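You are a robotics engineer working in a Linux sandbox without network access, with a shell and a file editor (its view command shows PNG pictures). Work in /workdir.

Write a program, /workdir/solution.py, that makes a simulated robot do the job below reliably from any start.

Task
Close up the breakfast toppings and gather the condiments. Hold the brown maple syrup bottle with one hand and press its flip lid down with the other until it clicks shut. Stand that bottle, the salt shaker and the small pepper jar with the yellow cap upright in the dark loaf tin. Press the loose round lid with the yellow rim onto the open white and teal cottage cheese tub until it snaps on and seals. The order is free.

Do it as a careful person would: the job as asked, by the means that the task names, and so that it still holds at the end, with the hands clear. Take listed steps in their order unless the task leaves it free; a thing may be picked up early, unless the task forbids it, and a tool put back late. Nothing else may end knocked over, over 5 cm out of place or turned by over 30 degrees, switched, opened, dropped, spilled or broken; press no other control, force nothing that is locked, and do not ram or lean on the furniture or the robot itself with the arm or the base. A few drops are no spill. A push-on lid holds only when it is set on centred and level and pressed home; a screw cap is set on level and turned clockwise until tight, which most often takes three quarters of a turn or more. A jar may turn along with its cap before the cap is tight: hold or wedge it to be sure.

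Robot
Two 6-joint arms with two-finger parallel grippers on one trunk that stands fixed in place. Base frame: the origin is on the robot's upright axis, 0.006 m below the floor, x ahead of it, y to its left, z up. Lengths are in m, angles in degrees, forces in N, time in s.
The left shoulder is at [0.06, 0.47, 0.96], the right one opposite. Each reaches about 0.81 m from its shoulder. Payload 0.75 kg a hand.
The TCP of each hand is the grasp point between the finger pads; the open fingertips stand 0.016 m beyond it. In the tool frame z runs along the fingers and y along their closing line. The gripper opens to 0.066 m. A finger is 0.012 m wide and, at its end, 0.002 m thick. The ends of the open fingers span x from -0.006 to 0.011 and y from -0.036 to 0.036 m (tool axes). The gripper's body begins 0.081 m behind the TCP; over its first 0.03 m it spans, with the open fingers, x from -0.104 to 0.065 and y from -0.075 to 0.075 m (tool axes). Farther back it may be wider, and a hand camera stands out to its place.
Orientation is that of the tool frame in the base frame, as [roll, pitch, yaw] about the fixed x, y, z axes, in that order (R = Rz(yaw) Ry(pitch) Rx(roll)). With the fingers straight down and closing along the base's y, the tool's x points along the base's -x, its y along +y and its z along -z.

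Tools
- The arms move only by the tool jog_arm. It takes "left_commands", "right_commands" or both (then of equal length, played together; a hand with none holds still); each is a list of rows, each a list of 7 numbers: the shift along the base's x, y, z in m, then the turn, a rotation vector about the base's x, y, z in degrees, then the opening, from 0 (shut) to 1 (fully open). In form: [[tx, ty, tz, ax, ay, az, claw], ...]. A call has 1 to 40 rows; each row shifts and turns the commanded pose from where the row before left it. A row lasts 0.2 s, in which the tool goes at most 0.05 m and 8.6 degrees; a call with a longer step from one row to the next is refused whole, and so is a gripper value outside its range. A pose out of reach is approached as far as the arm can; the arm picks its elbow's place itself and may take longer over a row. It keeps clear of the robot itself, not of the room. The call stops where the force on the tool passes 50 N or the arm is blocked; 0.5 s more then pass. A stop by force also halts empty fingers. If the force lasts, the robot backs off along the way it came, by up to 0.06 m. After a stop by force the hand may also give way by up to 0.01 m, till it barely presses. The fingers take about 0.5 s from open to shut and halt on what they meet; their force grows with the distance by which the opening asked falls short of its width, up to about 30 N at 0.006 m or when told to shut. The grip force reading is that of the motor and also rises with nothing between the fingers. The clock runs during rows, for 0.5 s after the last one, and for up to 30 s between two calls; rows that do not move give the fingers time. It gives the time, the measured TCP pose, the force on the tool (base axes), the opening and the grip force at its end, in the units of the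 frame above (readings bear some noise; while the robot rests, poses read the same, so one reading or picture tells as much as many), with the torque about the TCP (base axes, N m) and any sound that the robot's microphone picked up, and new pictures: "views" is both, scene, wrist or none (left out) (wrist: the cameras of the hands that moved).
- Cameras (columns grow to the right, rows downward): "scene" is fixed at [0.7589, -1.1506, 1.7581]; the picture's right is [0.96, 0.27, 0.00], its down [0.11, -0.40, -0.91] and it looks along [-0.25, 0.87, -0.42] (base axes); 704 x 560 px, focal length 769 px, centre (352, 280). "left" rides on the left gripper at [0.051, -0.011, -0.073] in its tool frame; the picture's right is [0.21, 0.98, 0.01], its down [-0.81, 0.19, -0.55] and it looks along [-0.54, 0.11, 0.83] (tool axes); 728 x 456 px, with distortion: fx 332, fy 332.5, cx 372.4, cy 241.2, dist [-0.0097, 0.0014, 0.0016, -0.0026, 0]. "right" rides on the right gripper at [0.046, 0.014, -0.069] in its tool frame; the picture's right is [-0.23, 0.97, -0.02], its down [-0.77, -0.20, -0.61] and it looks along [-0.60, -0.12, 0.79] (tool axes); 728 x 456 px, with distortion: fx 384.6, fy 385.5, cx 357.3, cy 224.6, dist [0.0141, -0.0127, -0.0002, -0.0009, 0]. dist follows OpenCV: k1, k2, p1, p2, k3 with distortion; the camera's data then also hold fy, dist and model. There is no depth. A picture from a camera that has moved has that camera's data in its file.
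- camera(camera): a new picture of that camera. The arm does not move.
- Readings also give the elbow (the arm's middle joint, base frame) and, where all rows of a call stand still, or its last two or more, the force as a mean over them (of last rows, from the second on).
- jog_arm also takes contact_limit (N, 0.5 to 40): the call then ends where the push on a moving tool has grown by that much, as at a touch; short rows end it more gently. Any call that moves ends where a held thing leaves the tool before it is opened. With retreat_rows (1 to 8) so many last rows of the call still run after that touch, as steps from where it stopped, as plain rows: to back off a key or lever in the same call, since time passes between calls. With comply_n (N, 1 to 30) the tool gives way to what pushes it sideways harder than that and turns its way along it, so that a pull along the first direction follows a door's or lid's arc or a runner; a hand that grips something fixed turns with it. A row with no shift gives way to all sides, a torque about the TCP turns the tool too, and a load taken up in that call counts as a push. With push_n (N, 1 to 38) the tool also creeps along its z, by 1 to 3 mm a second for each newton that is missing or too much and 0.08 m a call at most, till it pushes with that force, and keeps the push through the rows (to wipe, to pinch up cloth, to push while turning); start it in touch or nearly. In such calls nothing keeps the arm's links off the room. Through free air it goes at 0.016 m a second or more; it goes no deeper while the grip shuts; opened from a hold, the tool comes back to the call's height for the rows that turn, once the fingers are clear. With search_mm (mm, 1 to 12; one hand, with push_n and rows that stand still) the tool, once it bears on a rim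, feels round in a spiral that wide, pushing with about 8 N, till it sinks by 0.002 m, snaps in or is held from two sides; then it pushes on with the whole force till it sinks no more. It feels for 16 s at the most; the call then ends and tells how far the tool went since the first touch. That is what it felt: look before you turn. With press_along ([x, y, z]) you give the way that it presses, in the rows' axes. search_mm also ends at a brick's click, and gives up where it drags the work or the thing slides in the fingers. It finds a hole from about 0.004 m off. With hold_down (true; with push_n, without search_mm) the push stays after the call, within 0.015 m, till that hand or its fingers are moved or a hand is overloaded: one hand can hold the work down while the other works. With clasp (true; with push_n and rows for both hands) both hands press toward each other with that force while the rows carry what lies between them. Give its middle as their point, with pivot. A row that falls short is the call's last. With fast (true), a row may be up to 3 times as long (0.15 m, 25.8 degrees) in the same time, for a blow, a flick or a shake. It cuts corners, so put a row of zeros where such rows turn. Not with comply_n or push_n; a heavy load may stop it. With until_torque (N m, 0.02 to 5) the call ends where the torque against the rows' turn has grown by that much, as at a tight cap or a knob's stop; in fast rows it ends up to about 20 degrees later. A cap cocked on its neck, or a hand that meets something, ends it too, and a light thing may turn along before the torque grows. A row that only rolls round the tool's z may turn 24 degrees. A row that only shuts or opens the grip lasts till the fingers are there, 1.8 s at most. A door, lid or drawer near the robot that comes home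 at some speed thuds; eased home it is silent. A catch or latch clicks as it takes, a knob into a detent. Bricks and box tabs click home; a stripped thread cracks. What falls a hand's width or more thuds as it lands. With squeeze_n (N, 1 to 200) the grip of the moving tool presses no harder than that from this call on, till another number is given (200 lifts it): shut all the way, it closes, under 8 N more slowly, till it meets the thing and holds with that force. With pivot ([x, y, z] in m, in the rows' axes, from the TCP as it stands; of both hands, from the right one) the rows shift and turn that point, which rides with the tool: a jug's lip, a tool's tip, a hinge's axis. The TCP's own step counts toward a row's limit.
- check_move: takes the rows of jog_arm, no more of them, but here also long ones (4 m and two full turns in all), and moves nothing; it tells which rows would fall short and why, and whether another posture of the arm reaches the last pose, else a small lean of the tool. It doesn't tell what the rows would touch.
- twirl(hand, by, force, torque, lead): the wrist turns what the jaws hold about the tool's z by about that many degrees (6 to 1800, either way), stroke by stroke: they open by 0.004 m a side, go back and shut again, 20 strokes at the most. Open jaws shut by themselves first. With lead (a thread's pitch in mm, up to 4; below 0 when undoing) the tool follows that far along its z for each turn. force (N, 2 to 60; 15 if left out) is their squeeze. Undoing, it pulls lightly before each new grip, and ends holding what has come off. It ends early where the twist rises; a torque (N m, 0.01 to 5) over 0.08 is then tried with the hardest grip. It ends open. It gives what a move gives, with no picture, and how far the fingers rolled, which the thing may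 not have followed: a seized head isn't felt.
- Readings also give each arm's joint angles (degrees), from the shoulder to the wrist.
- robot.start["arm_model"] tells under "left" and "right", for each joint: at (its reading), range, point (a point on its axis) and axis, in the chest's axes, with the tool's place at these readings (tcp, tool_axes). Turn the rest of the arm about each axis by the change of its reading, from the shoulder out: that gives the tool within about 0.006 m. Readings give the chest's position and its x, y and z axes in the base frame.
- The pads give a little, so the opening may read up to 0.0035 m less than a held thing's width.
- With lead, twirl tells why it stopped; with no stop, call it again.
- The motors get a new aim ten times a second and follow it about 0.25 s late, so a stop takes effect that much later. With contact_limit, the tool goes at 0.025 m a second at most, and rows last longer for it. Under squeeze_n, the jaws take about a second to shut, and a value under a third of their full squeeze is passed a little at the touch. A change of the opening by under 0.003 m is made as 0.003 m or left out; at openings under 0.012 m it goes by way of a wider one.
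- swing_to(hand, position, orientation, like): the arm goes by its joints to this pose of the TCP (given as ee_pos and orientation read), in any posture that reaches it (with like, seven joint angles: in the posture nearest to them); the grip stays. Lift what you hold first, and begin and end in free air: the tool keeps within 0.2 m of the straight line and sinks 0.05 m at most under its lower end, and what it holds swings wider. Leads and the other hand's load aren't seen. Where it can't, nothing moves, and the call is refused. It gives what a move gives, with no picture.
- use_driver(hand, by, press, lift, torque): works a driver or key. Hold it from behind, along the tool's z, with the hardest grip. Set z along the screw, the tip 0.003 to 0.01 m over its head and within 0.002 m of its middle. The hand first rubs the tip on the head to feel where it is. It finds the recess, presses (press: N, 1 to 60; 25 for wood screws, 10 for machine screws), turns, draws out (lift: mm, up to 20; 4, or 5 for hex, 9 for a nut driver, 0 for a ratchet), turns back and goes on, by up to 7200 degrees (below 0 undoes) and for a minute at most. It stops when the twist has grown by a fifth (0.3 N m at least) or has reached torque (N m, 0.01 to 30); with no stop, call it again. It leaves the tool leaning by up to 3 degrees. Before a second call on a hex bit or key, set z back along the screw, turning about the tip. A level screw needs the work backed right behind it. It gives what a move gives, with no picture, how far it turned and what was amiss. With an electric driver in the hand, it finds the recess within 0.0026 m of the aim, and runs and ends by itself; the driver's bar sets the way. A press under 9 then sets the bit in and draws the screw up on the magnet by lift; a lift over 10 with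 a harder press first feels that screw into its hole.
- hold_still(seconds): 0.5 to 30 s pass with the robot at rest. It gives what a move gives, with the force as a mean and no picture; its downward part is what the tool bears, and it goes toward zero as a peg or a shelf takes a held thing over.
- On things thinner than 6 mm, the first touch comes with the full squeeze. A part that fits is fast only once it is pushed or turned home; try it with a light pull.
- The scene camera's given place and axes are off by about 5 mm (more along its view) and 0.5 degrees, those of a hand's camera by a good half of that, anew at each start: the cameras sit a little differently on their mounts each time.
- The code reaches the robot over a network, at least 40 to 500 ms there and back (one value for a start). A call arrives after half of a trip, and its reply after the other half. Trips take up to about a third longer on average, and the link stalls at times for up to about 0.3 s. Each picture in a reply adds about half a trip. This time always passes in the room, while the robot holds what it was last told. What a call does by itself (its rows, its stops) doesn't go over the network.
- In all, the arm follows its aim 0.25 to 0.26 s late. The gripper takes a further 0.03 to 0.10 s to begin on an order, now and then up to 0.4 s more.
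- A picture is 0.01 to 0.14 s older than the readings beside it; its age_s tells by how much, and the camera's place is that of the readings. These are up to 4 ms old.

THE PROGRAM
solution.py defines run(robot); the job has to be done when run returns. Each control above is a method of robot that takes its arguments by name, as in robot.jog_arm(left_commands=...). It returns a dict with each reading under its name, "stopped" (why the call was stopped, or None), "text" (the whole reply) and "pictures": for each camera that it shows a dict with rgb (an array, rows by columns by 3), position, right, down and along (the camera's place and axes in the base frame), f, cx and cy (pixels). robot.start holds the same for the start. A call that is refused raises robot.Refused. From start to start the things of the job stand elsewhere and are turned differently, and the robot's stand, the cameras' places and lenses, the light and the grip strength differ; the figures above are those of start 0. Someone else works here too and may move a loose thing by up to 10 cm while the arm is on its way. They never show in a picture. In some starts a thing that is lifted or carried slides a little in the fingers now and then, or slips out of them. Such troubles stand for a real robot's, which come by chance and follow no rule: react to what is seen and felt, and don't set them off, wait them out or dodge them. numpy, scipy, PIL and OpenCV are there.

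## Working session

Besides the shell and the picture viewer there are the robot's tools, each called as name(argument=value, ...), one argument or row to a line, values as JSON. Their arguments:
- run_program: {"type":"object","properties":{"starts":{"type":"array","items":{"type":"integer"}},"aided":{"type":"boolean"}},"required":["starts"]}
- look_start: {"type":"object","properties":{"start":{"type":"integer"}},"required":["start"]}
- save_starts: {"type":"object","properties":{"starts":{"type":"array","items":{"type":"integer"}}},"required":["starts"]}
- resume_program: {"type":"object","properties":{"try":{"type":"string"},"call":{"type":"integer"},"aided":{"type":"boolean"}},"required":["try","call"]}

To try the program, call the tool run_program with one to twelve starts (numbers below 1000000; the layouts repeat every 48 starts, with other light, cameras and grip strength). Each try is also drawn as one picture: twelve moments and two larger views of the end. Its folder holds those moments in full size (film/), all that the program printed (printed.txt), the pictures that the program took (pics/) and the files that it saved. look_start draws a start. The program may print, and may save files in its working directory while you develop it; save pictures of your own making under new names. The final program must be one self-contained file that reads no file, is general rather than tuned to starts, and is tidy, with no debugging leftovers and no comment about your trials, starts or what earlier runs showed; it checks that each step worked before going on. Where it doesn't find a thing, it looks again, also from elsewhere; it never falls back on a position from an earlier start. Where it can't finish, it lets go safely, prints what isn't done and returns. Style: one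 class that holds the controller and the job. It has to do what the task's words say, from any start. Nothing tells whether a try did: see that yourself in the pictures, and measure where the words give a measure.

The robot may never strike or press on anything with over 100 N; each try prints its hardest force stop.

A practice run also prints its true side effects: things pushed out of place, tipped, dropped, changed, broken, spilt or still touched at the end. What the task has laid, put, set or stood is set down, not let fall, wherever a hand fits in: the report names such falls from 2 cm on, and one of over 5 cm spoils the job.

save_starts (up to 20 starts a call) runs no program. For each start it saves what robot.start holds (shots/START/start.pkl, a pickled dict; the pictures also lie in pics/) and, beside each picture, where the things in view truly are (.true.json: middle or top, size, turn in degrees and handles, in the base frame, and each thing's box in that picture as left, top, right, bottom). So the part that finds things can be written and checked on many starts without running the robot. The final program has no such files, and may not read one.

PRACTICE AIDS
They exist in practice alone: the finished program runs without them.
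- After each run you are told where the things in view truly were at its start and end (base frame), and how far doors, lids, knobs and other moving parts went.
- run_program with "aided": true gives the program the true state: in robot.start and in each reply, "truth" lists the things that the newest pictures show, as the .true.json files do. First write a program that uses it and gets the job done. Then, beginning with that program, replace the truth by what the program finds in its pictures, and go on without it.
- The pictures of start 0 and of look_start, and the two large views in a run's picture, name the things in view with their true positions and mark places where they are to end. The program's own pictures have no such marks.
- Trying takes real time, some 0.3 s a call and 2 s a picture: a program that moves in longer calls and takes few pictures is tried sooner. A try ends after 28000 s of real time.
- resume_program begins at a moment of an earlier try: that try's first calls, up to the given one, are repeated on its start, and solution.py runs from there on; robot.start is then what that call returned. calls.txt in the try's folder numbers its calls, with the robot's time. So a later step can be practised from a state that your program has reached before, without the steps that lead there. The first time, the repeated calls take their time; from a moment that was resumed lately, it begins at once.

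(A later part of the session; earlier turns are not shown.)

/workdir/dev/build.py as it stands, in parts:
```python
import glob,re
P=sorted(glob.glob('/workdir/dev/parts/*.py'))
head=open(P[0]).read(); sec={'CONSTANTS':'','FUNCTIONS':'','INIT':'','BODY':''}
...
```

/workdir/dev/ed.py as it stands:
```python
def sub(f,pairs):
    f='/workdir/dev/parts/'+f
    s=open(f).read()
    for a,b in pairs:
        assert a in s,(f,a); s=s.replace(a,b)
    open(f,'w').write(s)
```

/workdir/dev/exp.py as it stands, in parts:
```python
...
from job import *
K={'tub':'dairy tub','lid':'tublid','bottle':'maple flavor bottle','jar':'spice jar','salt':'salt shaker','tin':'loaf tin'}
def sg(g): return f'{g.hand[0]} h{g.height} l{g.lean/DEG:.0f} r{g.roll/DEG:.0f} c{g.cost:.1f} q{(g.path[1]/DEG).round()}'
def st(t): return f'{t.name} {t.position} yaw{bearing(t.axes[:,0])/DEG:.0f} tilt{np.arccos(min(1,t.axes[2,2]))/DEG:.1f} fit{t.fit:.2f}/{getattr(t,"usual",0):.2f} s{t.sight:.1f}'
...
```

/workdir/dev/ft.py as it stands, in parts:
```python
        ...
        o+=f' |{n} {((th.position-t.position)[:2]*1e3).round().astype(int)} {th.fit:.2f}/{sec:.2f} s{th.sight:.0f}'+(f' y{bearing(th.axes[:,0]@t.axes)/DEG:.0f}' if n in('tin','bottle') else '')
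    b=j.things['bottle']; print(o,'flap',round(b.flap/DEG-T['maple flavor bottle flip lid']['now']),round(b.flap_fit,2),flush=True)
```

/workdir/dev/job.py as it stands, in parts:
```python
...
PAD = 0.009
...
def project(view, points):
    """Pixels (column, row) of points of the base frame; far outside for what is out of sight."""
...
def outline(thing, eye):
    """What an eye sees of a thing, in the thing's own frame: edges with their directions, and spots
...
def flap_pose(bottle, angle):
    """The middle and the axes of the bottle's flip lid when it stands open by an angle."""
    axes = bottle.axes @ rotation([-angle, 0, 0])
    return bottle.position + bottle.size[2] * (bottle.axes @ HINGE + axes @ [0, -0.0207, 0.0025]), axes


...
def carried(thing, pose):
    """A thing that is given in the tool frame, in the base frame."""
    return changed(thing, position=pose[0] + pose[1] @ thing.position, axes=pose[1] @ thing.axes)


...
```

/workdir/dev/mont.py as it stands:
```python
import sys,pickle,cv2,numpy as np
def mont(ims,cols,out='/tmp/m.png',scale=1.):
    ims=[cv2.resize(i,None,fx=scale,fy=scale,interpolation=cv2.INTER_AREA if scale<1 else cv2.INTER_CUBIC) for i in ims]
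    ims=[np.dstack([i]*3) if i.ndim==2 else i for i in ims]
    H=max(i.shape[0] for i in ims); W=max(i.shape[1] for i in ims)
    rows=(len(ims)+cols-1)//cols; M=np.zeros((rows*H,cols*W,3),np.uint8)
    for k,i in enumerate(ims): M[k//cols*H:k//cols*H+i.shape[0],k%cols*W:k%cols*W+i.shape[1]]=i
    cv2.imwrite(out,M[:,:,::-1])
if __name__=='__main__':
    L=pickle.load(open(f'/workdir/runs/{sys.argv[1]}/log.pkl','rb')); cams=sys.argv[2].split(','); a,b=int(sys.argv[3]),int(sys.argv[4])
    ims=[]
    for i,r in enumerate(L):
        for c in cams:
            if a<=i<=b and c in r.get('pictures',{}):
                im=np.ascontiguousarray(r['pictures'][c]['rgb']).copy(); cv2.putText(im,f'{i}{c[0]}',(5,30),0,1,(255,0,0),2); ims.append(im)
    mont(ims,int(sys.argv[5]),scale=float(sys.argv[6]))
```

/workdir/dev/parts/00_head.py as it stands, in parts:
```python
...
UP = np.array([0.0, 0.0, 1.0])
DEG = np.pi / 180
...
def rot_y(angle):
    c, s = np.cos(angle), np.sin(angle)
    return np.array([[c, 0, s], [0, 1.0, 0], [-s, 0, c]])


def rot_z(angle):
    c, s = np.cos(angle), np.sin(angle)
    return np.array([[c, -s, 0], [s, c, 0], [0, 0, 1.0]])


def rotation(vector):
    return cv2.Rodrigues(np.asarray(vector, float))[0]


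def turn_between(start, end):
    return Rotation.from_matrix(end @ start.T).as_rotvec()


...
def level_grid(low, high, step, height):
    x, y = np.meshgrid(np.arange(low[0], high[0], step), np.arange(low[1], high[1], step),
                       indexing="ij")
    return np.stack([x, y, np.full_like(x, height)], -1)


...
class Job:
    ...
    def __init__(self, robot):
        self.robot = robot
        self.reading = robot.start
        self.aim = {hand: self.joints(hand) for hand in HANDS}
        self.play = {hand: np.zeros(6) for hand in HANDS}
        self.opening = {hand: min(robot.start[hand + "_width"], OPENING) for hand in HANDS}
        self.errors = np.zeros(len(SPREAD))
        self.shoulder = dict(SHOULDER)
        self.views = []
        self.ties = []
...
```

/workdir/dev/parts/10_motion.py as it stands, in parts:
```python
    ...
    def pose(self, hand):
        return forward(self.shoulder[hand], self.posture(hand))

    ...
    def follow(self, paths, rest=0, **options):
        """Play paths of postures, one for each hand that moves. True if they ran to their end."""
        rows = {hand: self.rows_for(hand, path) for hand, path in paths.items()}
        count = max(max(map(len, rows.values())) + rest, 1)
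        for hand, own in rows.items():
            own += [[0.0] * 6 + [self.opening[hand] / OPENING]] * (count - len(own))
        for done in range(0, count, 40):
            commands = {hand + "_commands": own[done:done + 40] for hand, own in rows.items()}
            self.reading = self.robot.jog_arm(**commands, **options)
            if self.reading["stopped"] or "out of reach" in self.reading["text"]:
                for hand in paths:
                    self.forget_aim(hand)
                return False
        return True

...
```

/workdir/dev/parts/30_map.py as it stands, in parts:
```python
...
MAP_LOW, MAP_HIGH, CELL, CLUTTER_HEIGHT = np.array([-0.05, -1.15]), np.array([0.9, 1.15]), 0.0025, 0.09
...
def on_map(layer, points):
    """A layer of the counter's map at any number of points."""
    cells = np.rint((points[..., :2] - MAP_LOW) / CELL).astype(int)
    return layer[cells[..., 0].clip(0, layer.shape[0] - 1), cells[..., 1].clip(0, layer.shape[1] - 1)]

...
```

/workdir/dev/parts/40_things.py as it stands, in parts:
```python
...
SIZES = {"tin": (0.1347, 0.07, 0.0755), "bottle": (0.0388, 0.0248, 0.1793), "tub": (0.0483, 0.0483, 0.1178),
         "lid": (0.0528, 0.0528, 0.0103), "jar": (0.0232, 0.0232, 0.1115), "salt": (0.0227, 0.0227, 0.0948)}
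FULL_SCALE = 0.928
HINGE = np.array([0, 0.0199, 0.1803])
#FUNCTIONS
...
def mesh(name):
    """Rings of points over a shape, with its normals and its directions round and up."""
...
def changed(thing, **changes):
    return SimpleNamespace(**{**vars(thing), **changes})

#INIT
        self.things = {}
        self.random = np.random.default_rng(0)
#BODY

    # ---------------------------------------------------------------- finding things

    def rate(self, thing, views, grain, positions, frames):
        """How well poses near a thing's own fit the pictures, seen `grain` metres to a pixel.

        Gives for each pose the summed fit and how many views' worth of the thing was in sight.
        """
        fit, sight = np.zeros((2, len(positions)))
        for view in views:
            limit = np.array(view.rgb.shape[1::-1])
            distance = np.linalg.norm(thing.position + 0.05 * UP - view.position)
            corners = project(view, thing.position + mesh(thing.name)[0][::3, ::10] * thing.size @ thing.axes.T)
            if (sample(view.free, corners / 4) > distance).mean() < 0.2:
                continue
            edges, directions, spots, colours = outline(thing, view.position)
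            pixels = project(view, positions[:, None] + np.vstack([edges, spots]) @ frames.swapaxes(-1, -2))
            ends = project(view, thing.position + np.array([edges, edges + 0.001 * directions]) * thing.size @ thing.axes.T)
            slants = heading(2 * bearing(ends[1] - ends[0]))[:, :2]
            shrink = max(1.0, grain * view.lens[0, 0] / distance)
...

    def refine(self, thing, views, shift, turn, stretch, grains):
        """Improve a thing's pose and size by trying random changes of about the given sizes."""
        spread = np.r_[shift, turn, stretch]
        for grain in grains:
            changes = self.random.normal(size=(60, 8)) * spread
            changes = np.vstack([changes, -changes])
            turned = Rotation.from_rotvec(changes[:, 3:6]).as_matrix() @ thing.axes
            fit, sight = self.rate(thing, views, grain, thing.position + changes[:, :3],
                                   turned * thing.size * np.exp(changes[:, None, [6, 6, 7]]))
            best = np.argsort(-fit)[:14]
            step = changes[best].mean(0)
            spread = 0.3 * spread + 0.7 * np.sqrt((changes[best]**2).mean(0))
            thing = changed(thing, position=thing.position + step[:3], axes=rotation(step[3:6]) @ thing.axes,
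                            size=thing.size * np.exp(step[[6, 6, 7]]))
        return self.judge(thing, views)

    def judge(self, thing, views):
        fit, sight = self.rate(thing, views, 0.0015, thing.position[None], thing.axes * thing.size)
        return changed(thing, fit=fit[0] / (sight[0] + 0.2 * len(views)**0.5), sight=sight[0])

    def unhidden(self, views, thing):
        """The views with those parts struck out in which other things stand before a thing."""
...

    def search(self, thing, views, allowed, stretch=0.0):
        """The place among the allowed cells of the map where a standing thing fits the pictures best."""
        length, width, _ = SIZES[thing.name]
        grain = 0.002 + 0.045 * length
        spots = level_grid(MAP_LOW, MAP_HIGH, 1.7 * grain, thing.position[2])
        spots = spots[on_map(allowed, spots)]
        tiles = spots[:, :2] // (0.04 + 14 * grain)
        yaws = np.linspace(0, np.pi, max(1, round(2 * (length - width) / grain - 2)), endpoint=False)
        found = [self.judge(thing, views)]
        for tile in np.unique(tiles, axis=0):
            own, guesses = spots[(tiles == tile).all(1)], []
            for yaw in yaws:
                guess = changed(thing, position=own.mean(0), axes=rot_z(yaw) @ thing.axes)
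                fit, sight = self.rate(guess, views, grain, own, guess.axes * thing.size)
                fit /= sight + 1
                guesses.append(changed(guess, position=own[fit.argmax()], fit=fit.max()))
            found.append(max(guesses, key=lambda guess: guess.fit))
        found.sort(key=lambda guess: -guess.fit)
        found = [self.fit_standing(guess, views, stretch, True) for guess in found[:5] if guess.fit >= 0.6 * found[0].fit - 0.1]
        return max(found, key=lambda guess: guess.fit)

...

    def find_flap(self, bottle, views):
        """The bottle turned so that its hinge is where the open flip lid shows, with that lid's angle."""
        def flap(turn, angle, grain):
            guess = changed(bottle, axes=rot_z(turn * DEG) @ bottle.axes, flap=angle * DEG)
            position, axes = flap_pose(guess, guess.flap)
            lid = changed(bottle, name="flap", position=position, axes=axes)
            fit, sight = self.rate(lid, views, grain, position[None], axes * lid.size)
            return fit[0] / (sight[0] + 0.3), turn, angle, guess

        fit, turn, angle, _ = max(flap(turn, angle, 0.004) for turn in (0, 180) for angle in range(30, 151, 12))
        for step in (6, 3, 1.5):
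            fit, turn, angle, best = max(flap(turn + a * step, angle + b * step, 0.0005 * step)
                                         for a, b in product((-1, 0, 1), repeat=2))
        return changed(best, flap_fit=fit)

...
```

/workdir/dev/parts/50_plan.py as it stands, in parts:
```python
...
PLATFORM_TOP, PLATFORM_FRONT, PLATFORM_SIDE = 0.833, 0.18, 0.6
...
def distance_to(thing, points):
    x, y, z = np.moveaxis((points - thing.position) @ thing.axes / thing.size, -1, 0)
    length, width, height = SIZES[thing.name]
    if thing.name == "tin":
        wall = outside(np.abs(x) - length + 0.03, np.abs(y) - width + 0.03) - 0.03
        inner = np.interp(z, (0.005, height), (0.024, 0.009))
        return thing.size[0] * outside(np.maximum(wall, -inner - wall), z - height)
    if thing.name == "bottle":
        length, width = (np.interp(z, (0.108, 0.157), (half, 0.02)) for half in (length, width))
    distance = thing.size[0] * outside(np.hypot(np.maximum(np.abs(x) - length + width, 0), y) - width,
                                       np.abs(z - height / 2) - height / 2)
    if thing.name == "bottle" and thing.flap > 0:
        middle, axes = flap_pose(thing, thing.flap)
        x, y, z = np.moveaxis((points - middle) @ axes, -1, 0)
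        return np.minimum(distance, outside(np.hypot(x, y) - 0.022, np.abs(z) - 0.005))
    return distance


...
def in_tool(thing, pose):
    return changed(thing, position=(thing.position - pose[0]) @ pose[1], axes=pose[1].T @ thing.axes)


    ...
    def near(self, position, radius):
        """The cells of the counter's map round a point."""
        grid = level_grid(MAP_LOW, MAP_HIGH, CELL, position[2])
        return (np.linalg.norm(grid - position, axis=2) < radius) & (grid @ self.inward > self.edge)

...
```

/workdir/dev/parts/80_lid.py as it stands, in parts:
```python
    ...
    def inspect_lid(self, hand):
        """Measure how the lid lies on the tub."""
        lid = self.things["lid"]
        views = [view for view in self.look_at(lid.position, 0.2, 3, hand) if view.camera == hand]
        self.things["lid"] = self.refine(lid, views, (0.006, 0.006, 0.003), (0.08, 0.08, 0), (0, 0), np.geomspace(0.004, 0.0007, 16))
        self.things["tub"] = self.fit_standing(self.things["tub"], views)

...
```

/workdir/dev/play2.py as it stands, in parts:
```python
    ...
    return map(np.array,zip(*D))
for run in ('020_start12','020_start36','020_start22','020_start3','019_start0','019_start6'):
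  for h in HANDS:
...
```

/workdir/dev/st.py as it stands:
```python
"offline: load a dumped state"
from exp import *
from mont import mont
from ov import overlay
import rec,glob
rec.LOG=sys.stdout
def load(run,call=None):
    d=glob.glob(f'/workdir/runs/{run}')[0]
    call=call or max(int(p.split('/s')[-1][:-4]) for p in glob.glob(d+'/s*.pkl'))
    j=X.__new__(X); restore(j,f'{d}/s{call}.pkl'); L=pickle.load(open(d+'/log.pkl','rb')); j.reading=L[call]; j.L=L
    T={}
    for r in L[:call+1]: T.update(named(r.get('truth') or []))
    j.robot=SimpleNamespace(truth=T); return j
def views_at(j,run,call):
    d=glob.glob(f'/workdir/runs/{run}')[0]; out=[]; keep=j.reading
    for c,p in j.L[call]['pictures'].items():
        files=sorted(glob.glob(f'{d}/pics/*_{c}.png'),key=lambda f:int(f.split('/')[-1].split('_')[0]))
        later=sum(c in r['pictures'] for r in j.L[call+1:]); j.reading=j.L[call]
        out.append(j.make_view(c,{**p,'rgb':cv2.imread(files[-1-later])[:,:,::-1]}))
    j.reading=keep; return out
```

View /tmp/m.png

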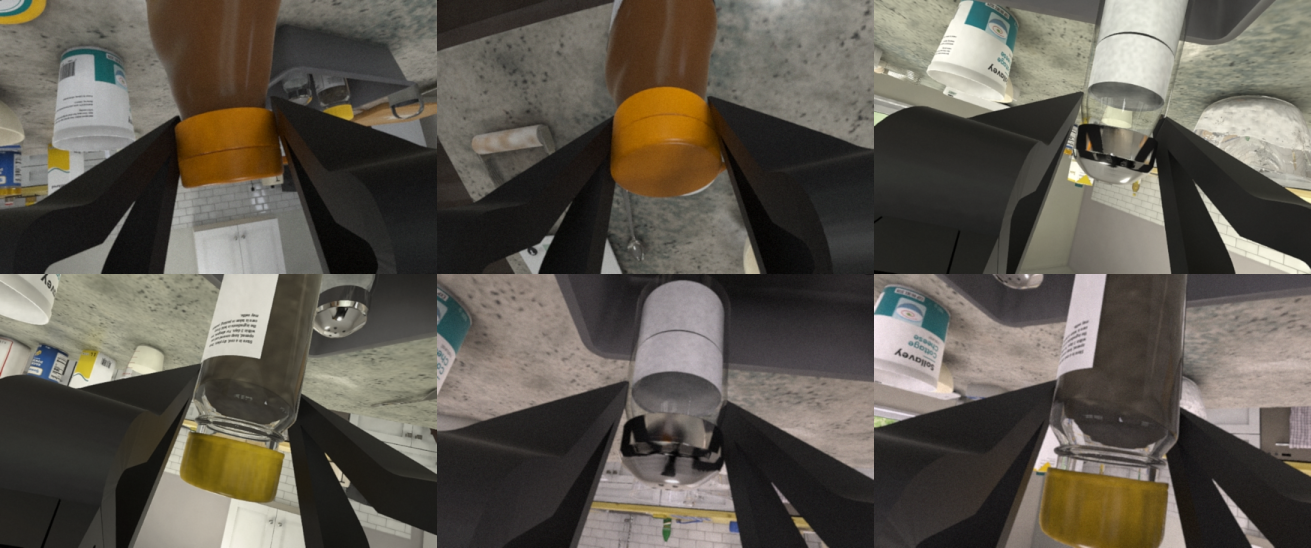

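```bash
cd /workdir/dev && cp -r parts parts_bak1 && python - <<'EOF'
from ed import sub
def between(f,a,b,new):
    p='parts/'+f; s=open(p).read(); i=s.index(a); k=s.index(b,i+1) if b else len(s)
    open(p,'w').write(s[:i]+new+s[k:])
open('ed.py','a').write('''
def between(f,a,b,new):
    p='/workdir/dev/parts/'+f; s=open(p).read(); i=s.index(a); k=s.index(b,i+1) if b else len(s)
    open(p,'w').write(s[:i]+new+s[k:])
''')
sub('10_motion.py',[('''            self.reading = self.robot.jog_arm(**commands, **options)
''','''            self.reading = self.robot.jog_arm(**commands, **options)
            self.heard += self.reading["text"].partition("heard:")[2].partition("\\n")[0]
''')])
sub('00_head.py',[('''        self.reading = robot.start
''','''        self.reading = robot.start
        self.heard = ""
''')])
sub('40_things.py',[
('''    return SimpleNamespace(**{**vars(thing), **changes})
''','''    return SimpleNamespace(**{**vars(thing), **changes})


def middle(thing):
    return thing.position + mesh(thing.name)[0][-1, 0, 2] / 2 * thing.size[2] * thing.axes[:, 2]


def tilt(thing):
    return np.arccos(np.clip(thing.axes[2, 2], -1, 1))


def moved(thing, shift=0.0, turn=np.eye(3), pivot=None):
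    """A thing shifted, and turned about a pivot or its middle."""
    pivot = middle(thing) if pivot is None else pivot
    return changed(thing, position=pivot + turn @ (thing.position - pivot) + shift, axes=turn @ thing.axes)
'''),
('thing.position + 0.05 * UP - view.position','middle(thing) - view.position'),
('axes=rot_z(turn * DEG) @ bottle.axes','axes=bottle.axes @ rot_z(turn * DEG)'),
])
between('40_things.py','    def refine','    def judge','''    def refine(self, thing, views, shift, turn, grains, stretch=0.0, pivot=None):
        """Improve a thing's pose and size by trying random changes of about the given sizes."""
        spread = np.r_[shift, turn, stretch, stretch]
        for grain in grains:
            centre = middle(thing) if pivot is None else pivot
            changes = self.random.normal(size=(60, 8)) * spread
            changes = np.vstack([changes, -changes])
            turns = Rotation.from_rotvec(changes[:, 3:6]).as_matrix()
            fit, _ = self.rate(thing, views, grain, centre + turns @ (thing.position - centre) + changes[:, :3],
                               turns @ thing.axes * thing.size * np.exp(changes[:, None, [6, 6, 7]]))
            best = changes[np.argsort(-fit)[:14]]
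            step, spread = best.mean(0), 0.3 * spread + 0.7 * np.sqrt((best**2).mean(0))
            thing = changed(moved(thing, step[:3], rotation(step[3:6]), centre), size=thing.size * np.exp(step[[6, 6, 7]]))
        return self.judge(thing, views)

''')
between('40_things.py','    def search','    def find_flap','''    def support(self, name, points):
        """The height at which a thing would rest at some points: in the tin, on the counter or before it."""
        height = np.where(points @ self.inward > self.edge, self.counter, PLATFORM_TOP)
        if name == "tin":
            return height
        tin = self.things["tin"]
        inside = (np.abs((points - tin.position) @ tin.axes) < tin.size * SIZES["tin"])[..., :2].all(-1)
        return np.where(inside, self.counter + TIN_FLOOR, height)

    def search(self, thing, views, allowed, stretch=0.0):
        """The place among the allowed cells of the map where a thing fits best, resting as it does now."""
        length, width, height = SIZES[thing.name]
        grain = 0.002 + 0.045 * length
        yaws = np.linspace(0, np.pi, max(1, round(2 * (length - width) / grain - 2)), endpoint=False)
        if np.sin(tilt(thing)) > 0.2:
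            grain = 0.0045
            yaws = np.arange(0, 2 * np.pi, 6 * grain / max(height, 2 * length))
        spots = level_grid(MAP_LOW, MAP_HIGH, 1.7 * grain, middle(thing)[2] - self.support(thing.name, middle(thing)))
        spots = spots[on_map(allowed, spots)]
        spots[:, 2] += self.support(thing.name, spots)
        tiles = spots[:, :2] // (0.04 + 14 * grain)
        found = [self.judge(thing, views)]
        for tile in np.unique(tiles, axis=0):
            own, guesses = spots[(tiles == tile).all(1)], []
            for yaw in yaws:
                guess = moved(thing, own.mean(0) - middle(thing), rot_z(yaw))
                positions = guess.position + own - own.mean(0)
                fit, sight = self.rate(guess, views, grain, positions, guess.axes * thing.size)
                fit /= sight + 1
                guesses.append(changed(guess, position=positions[fit.argmax()], fit=fit.max()))
            found.append(max(guesses, key=fit_of))
        found.sort(key=fit_of, reverse=True)
        return max((self.fit_resting(guess, views, stretch, True) for guess in found[:5]
                    if guess.fit >= 0.6 * found[0].fit - 0.1), key=fit_of)

    def fit_resting(self, thing, views, stretch=0.0, turn=False):
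        """Fit a thing where it rests: its place and, if asked, its size and how it is turned."""
        length, width, _ = SIZES[thing.name]
        turn = turn and (length != width or np.sin(tilt(thing)) > 0.2)
        return self.refine(thing, self.unhidden(views, thing), (0.004, 0.004, 0), (0, 0, turn * min(0.007 / length, 0.18)),
                           np.geomspace(0.002 + 0.03 * length, 0.001, 9), stretch)

''')
sub('40_things.py',[('''def middle(thing):''','''def fit_of(thing):
    return thing.fit


def middle(thing):'''),('FULL_SCALE = 0.928\n','FULL_SCALE, TIN_FLOOR = 0.928, 0.005\n')])
import re,glob
for p in glob.glob('parts/*.py')+['ft.py']:
    s=open(p).read(); open(p,'w').write(s.replace('fit_standing','fit_resting'))
sub('50_plan.py',[('middle, axes = flap_pose','centre, axes = flap_pose'),('(points - middle) @ axes','(points - centre) @ axes')])
sub('80_lid.py',[('(0.08, 0.08, 0), (0, 0), np.geomspace','(0.08, 0.08, 0), np.geomspace')])
s=open('parts/30_map.py').read(); open('parts/30_map.py','w').write(s.replace('middle','anchor'))
EOF
python build.py; export OMP_NUM_THREADS=1 OPENBLAS_NUM_THREADS=1; python - <<'EOF'
from st import *
j=load('029*'); t=j.things['salt']
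for V in (j.V[:4],j.V[2:5]):
  for ti,z in ((0,0),(93,.022),(55,.018)):
    t0=time.time(); g=changed(t,axes=rot_y(ti*DEG),position=np.array([.355,.8,j.counter+z]))
    f=j.search(g,V,j.near(g.position,.15)); b=j.search(g,V,j.near(g.position,.25)&~j.near(np.array([.301,.807,j.counter]),.06)); print(ti,st(f),middle(f),'false',round(b.fit,2),middle(b),round(time.time()-t0))
    if ti==93: f=j.refine(f,V,[.003]*3,[.08]*3,np.geomspace(.003,.001,14)); print('   ',st(f),middle(f))
def feel(j,v,load,pose):
    v=changed(v,position=(v.position-pose[0])@pose[1],axes=pose[1].T@v.axes); a=j.judge(load,[v]); out=[]
    for k in range(3):
        f=max((j.refine(moved(load,0,rot_y(t*DEG),np.array([0,0,PAD])),[v],(.006,.001,.006),(.01,.1,.01),np.geomspace(.003,.0006,14),pivot=np.array([0,0,PAD])) for t in (-25,0,25)),key=fit_of)
        g=(np.array([0,0,PAD])-load.position)@load.axes
        print('  ',round(a.fit,2),round(f.fit,2),round(f.sight,2),((f.position+f.axes@g-[0,0,PAD])*1e3).round(1),(turn_between(load.axes,f.axes)/DEG).round(1))
def at(j,k,h):
    j.reading=j.L[k]; return j.pose(h)
j=load('032*'); cs=[k for k,r in enumerate(j.L) if r['pictures'] and k>115]
for k in cs[1:]:
    print(k); feel(j,views_at(j,'032*',k)[0],j.load['right'],at(j,k,'right'))
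for run in ('022_start3','022_start6','020_start22','020_start12'):
    j=load(run,21); n=None
    for l in open(f'/workdir/runs/{run}/dev.txt'):
        if l.startswith('CONFIRM'): n=l.split()[1]; p=np.array(l.split('[')[1].split(']')[0].split(),float)
        if 'grasp/set_fingers' in l: k0=int(l.split()[0][1:])
        if 'carry/take_pictures' in l and n!='bottle':
            k=int(l.split()[0][1:]); v=[v for v in views_at(j,run,k) if v.camera!='scene'][0]; print(run,n)
            feel(j,v,in_tool(changed(j.things[n],position=p),at(j,k0,v.camera)),at(j,k,v.camera))
EOF
```

```text
0 salt [0.3417 0.7886 0.9074] yaw0 tilt0.0 fit0.17/0.29 s3.9 [0.3417 0.7886 0.9497] false 0.22 [0.2541 0.7473 0.9497] 1
93 salt [0.3426 0.8177 0.9294] yaw14 tilt93.0 fit0.48/0.29 s3.4 [0.3017 0.8076 0.9272] false 0.32 [0.4233 0.6163 0.9272] 6
    salt [0.3424 0.8178 0.9279] yaw-57 tilt90.9 fit0.41/0.29 s4.0 [0.3015 0.8075 0.9273]
55 salt [0.3321 0.8167 0.9254] yaw-160 tilt55.0 fit0.26/0.29 s3.3 [0.2996 0.805  0.9497] false 0.22 [0.5733 0.772  0.9497] 6
0 salt [0.3448 0.7894 0.9074] yaw0 tilt0.0 fit0.22/0.29 s3.0 [0.3448 0.7894 0.9497] false 0.21 [0.2715 0.9245 0.9497] 1
93 salt [0.3424 0.8175 0.9294] yaw14 tilt93.0 fit0.52/0.29 s3.0 [0.3014 0.8074 0.9272] false 0.26 [0.595  0.7705 0.9272] 4
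    salt [0.3422 0.8175 0.9309] yaw-45 tilt95.3 fit0.53/0.29 s3.0 [0.3014 0.8073 0.927 ]
55 salt [0.3408 0.8183 0.9254] yaw-165 tilt55.0 fit0.29/0.29 s3.0 [0.3074 0.8096 0.9497] false 0.27 [0.4064 0.8771 0.9497] 4
126
   0.21 0.33 0.51 [-14.   -2.4   0.2] [-1.2  2.6 -0.1]
   0.21 0.34 0.53 [-16.7  -0.5   3.4] [-0.2  4.9 -2.3]
   0.21 0.33 0.58 [-19.2  -2.2   5.1] [-0.1  2.8 -0.8]
130
   0.21 0.36 0.5 [-15.5  -1.    0.6] [ 0.3  4.4 -1.1]
   0.21 0.37 0.53 [-16.1   0.    1.6] [ 1.1  5.2 -1.6]
   0.21 0.36 0.58 [-20.2  -2.3   4.8] [-0.2  2.2 -1.1]
132
   0.19 0.5 0.65 [-8.3 -0.8 -4.8] [  3.6 -26.   -1.7]
   0.19 0.5 0.62 [-6.8 -0.5 -6.5] [  4.4 -24.8  -1.6]
   0.19 0.52 0.63 [-8.2 -0.6 -5.1] [  3.  -25.9  -2.4]
134
   0.17 0.45 0.61 [-0.1 -0.9  4. ] [  3.1 -28.8  -1.3]
   0.17 0.48 0.56 [-3.9 -0.7 -8.3] [  1.8 -27.3  -1.8]
   0.17 0.49 0.55 [-3.6 -0.3 -8.8] [  2.1 -26.9  -1.7]
022_start3 salt
   0.33 0.38 0.75 [ 1.3  0.8 -3.5] [ 0.8 -1.5 -0. ]
   0.33 0.38 0.76 [ 1.2  0.8 -3.3] [-0.4 -1.4 -1.6]
   0.33 0.38 0.76 [ 1.3  0.7 -4.1] [ 0.9 -2.7  0.1]
022_start3 jar
   0.43 0.45 0.71 [-0.7  0.4  0.8] [ 0.6  0.6 -0.8]
   0.43 0.45 0.7 [ 1.   0.  -0.1] [ 0.5  2.3 -0.7]
   0.43 0.45 0.71 [-0.3  0.4  0.6] [-0.3  0.7 -1.3]
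022_start6 salt
   0.52 0.56 0.84 [-0.1 -0.7 -1.2] [0.3 1.  0.3]
   0.52 0.57 0.83 [-0.2 -0.7 -1. ] [0.3 1.1 0.1]
   0.52 0.57 0.83 [ 0.  -0.7 -1.4] [ 0.2  0.8 -0.1]
022_start6 jar
   0.09 0.34 0.66 [ 1.9  0.8 -4.2] [ 0.5  0.3 -1.5]
   0.09 0.34 0.65 [ 2.   0.8 -4.1] [ 0.3  0.5 -1.7]
   0.09 0.34 0.63 [ 2.4  0.9 -4.5] [ 0.4  0.8 -1.1]
020_start22 salt
   0.36 0.6 0.85 [ 0.5 -0.9  9.2] [ -1.3 -36.8   0.8]
   0.36 0.58 0.78 [ 3.2 -0.1 -1.1] [0.4 1.1 0.2]
   0.36 0.59 0.88 [-0.8 -0.7 12.7] [ -1.4 -36.8   0.4]
020_start22 jar
   0.28 0.58 0.76 [2.9 1.1 2.6] [ 0.5 -2.8  0.4]
   0.28 0.58 0.75 [3.1 1.1 2.4] [ 0.6 -2.9  1.1]
   0.28 0.58 0.75 [3.1 1.1 2.4] [ 0.6 -3.   0.3]
020_start12 salt
   0.43 0.5 0.89 [ 2.2 -0.5 -5.7] [ 0.1 -1.7 -0.4]
   0.43 0.5 0.87 [ 1.5 -0.2 -4.1] [ 0.5 -0.3  0. ]
   0.43 0.51 0.86 [-1.   0.6  0.8] [ 0.5  4.4 -0.7]
020_start12 jar
   0.46 0.56 0.91 [-1.7 -2.8 -0.3] [ 1.  -0.2 -0.5]
   0.46 0.57 0.91 [-1.5 -2.6 -0.6] [-0.1 -0.4 -2.4]
   0.46 0.57 0.91 [-1.2 -2.1 -0.9] [-0.4 -0.2 -0.3]
```

```bash
cd /workdir/dev && export OMP_NUM_THREADS=1 OPENBLAS_NUM_THREADS=1; python - <<'EOF'
from st import *
def draw(v,*ths):
    im=v.rgb.copy()
    for t in ths:
        e=outline(t,v.position)[0]
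        for p in project(v,t.position+e*t.size@t.axes.T): cv2.circle(im,(int(p[0]),int(p[1])),2,(0,0,255),-1)
    return im
ims=[]
j=load('032*'); cs=[k for k,r in enumerate(j.L) if r['pictures'] and k>115]
j.reading=j.L[126]; b=carried(j.load['right'],j.pose('right')); print(b.size,j.robot.truth['maple flavor bottle'],j.robot.truth['maple flavor bottle flip lid'])
ims+=[draw(v,b) for k in cs[:2] for v in views_at(j,'032*',k) if v.camera!='scene']
j=load('022_start6',67); b=j.things['bottle']; p,a=flap_pose(b,b.flap)
ims+=[draw(v,b,changed(b,name='flap',position=p,axes=a)) for v in views_at(j,'022_start6',70) if v.camera!='scene']
j=load('022_start3',67); b=j.things['bottle']; p,a=flap_pose(b,b.flap)
ims+=[draw(v,b,changed(b,name='flap',position=p,axes=a)) for v in views_at(j,'022_start3',70) if v.camera!='scene']
mont(ims,2,scale=.95)
EOF
```

```text
[0.9682 0.9682 0.9728] {'name': 'maple flavor bottle', 'centre': [0.35, -0.468, 1.053], 'size': [0.076, 0.048, 0.175], 'yaw': 132.0, 'tilt': 31, 'foot_top_z': [0.955, 1.15]} {'name': 'maple flavor bottle flip lid', 'centre': [0.397, -0.464, 1.132], 'handles': [[0.408, -0.449, 1.121]], 'moves': 'turns', 'axis': [0.63, -0.71, -0.33], 'pivot': [0.383, -0.479, 1.136], 'now': -0.0, 'shut_open': [0.0, 150.0]}
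```

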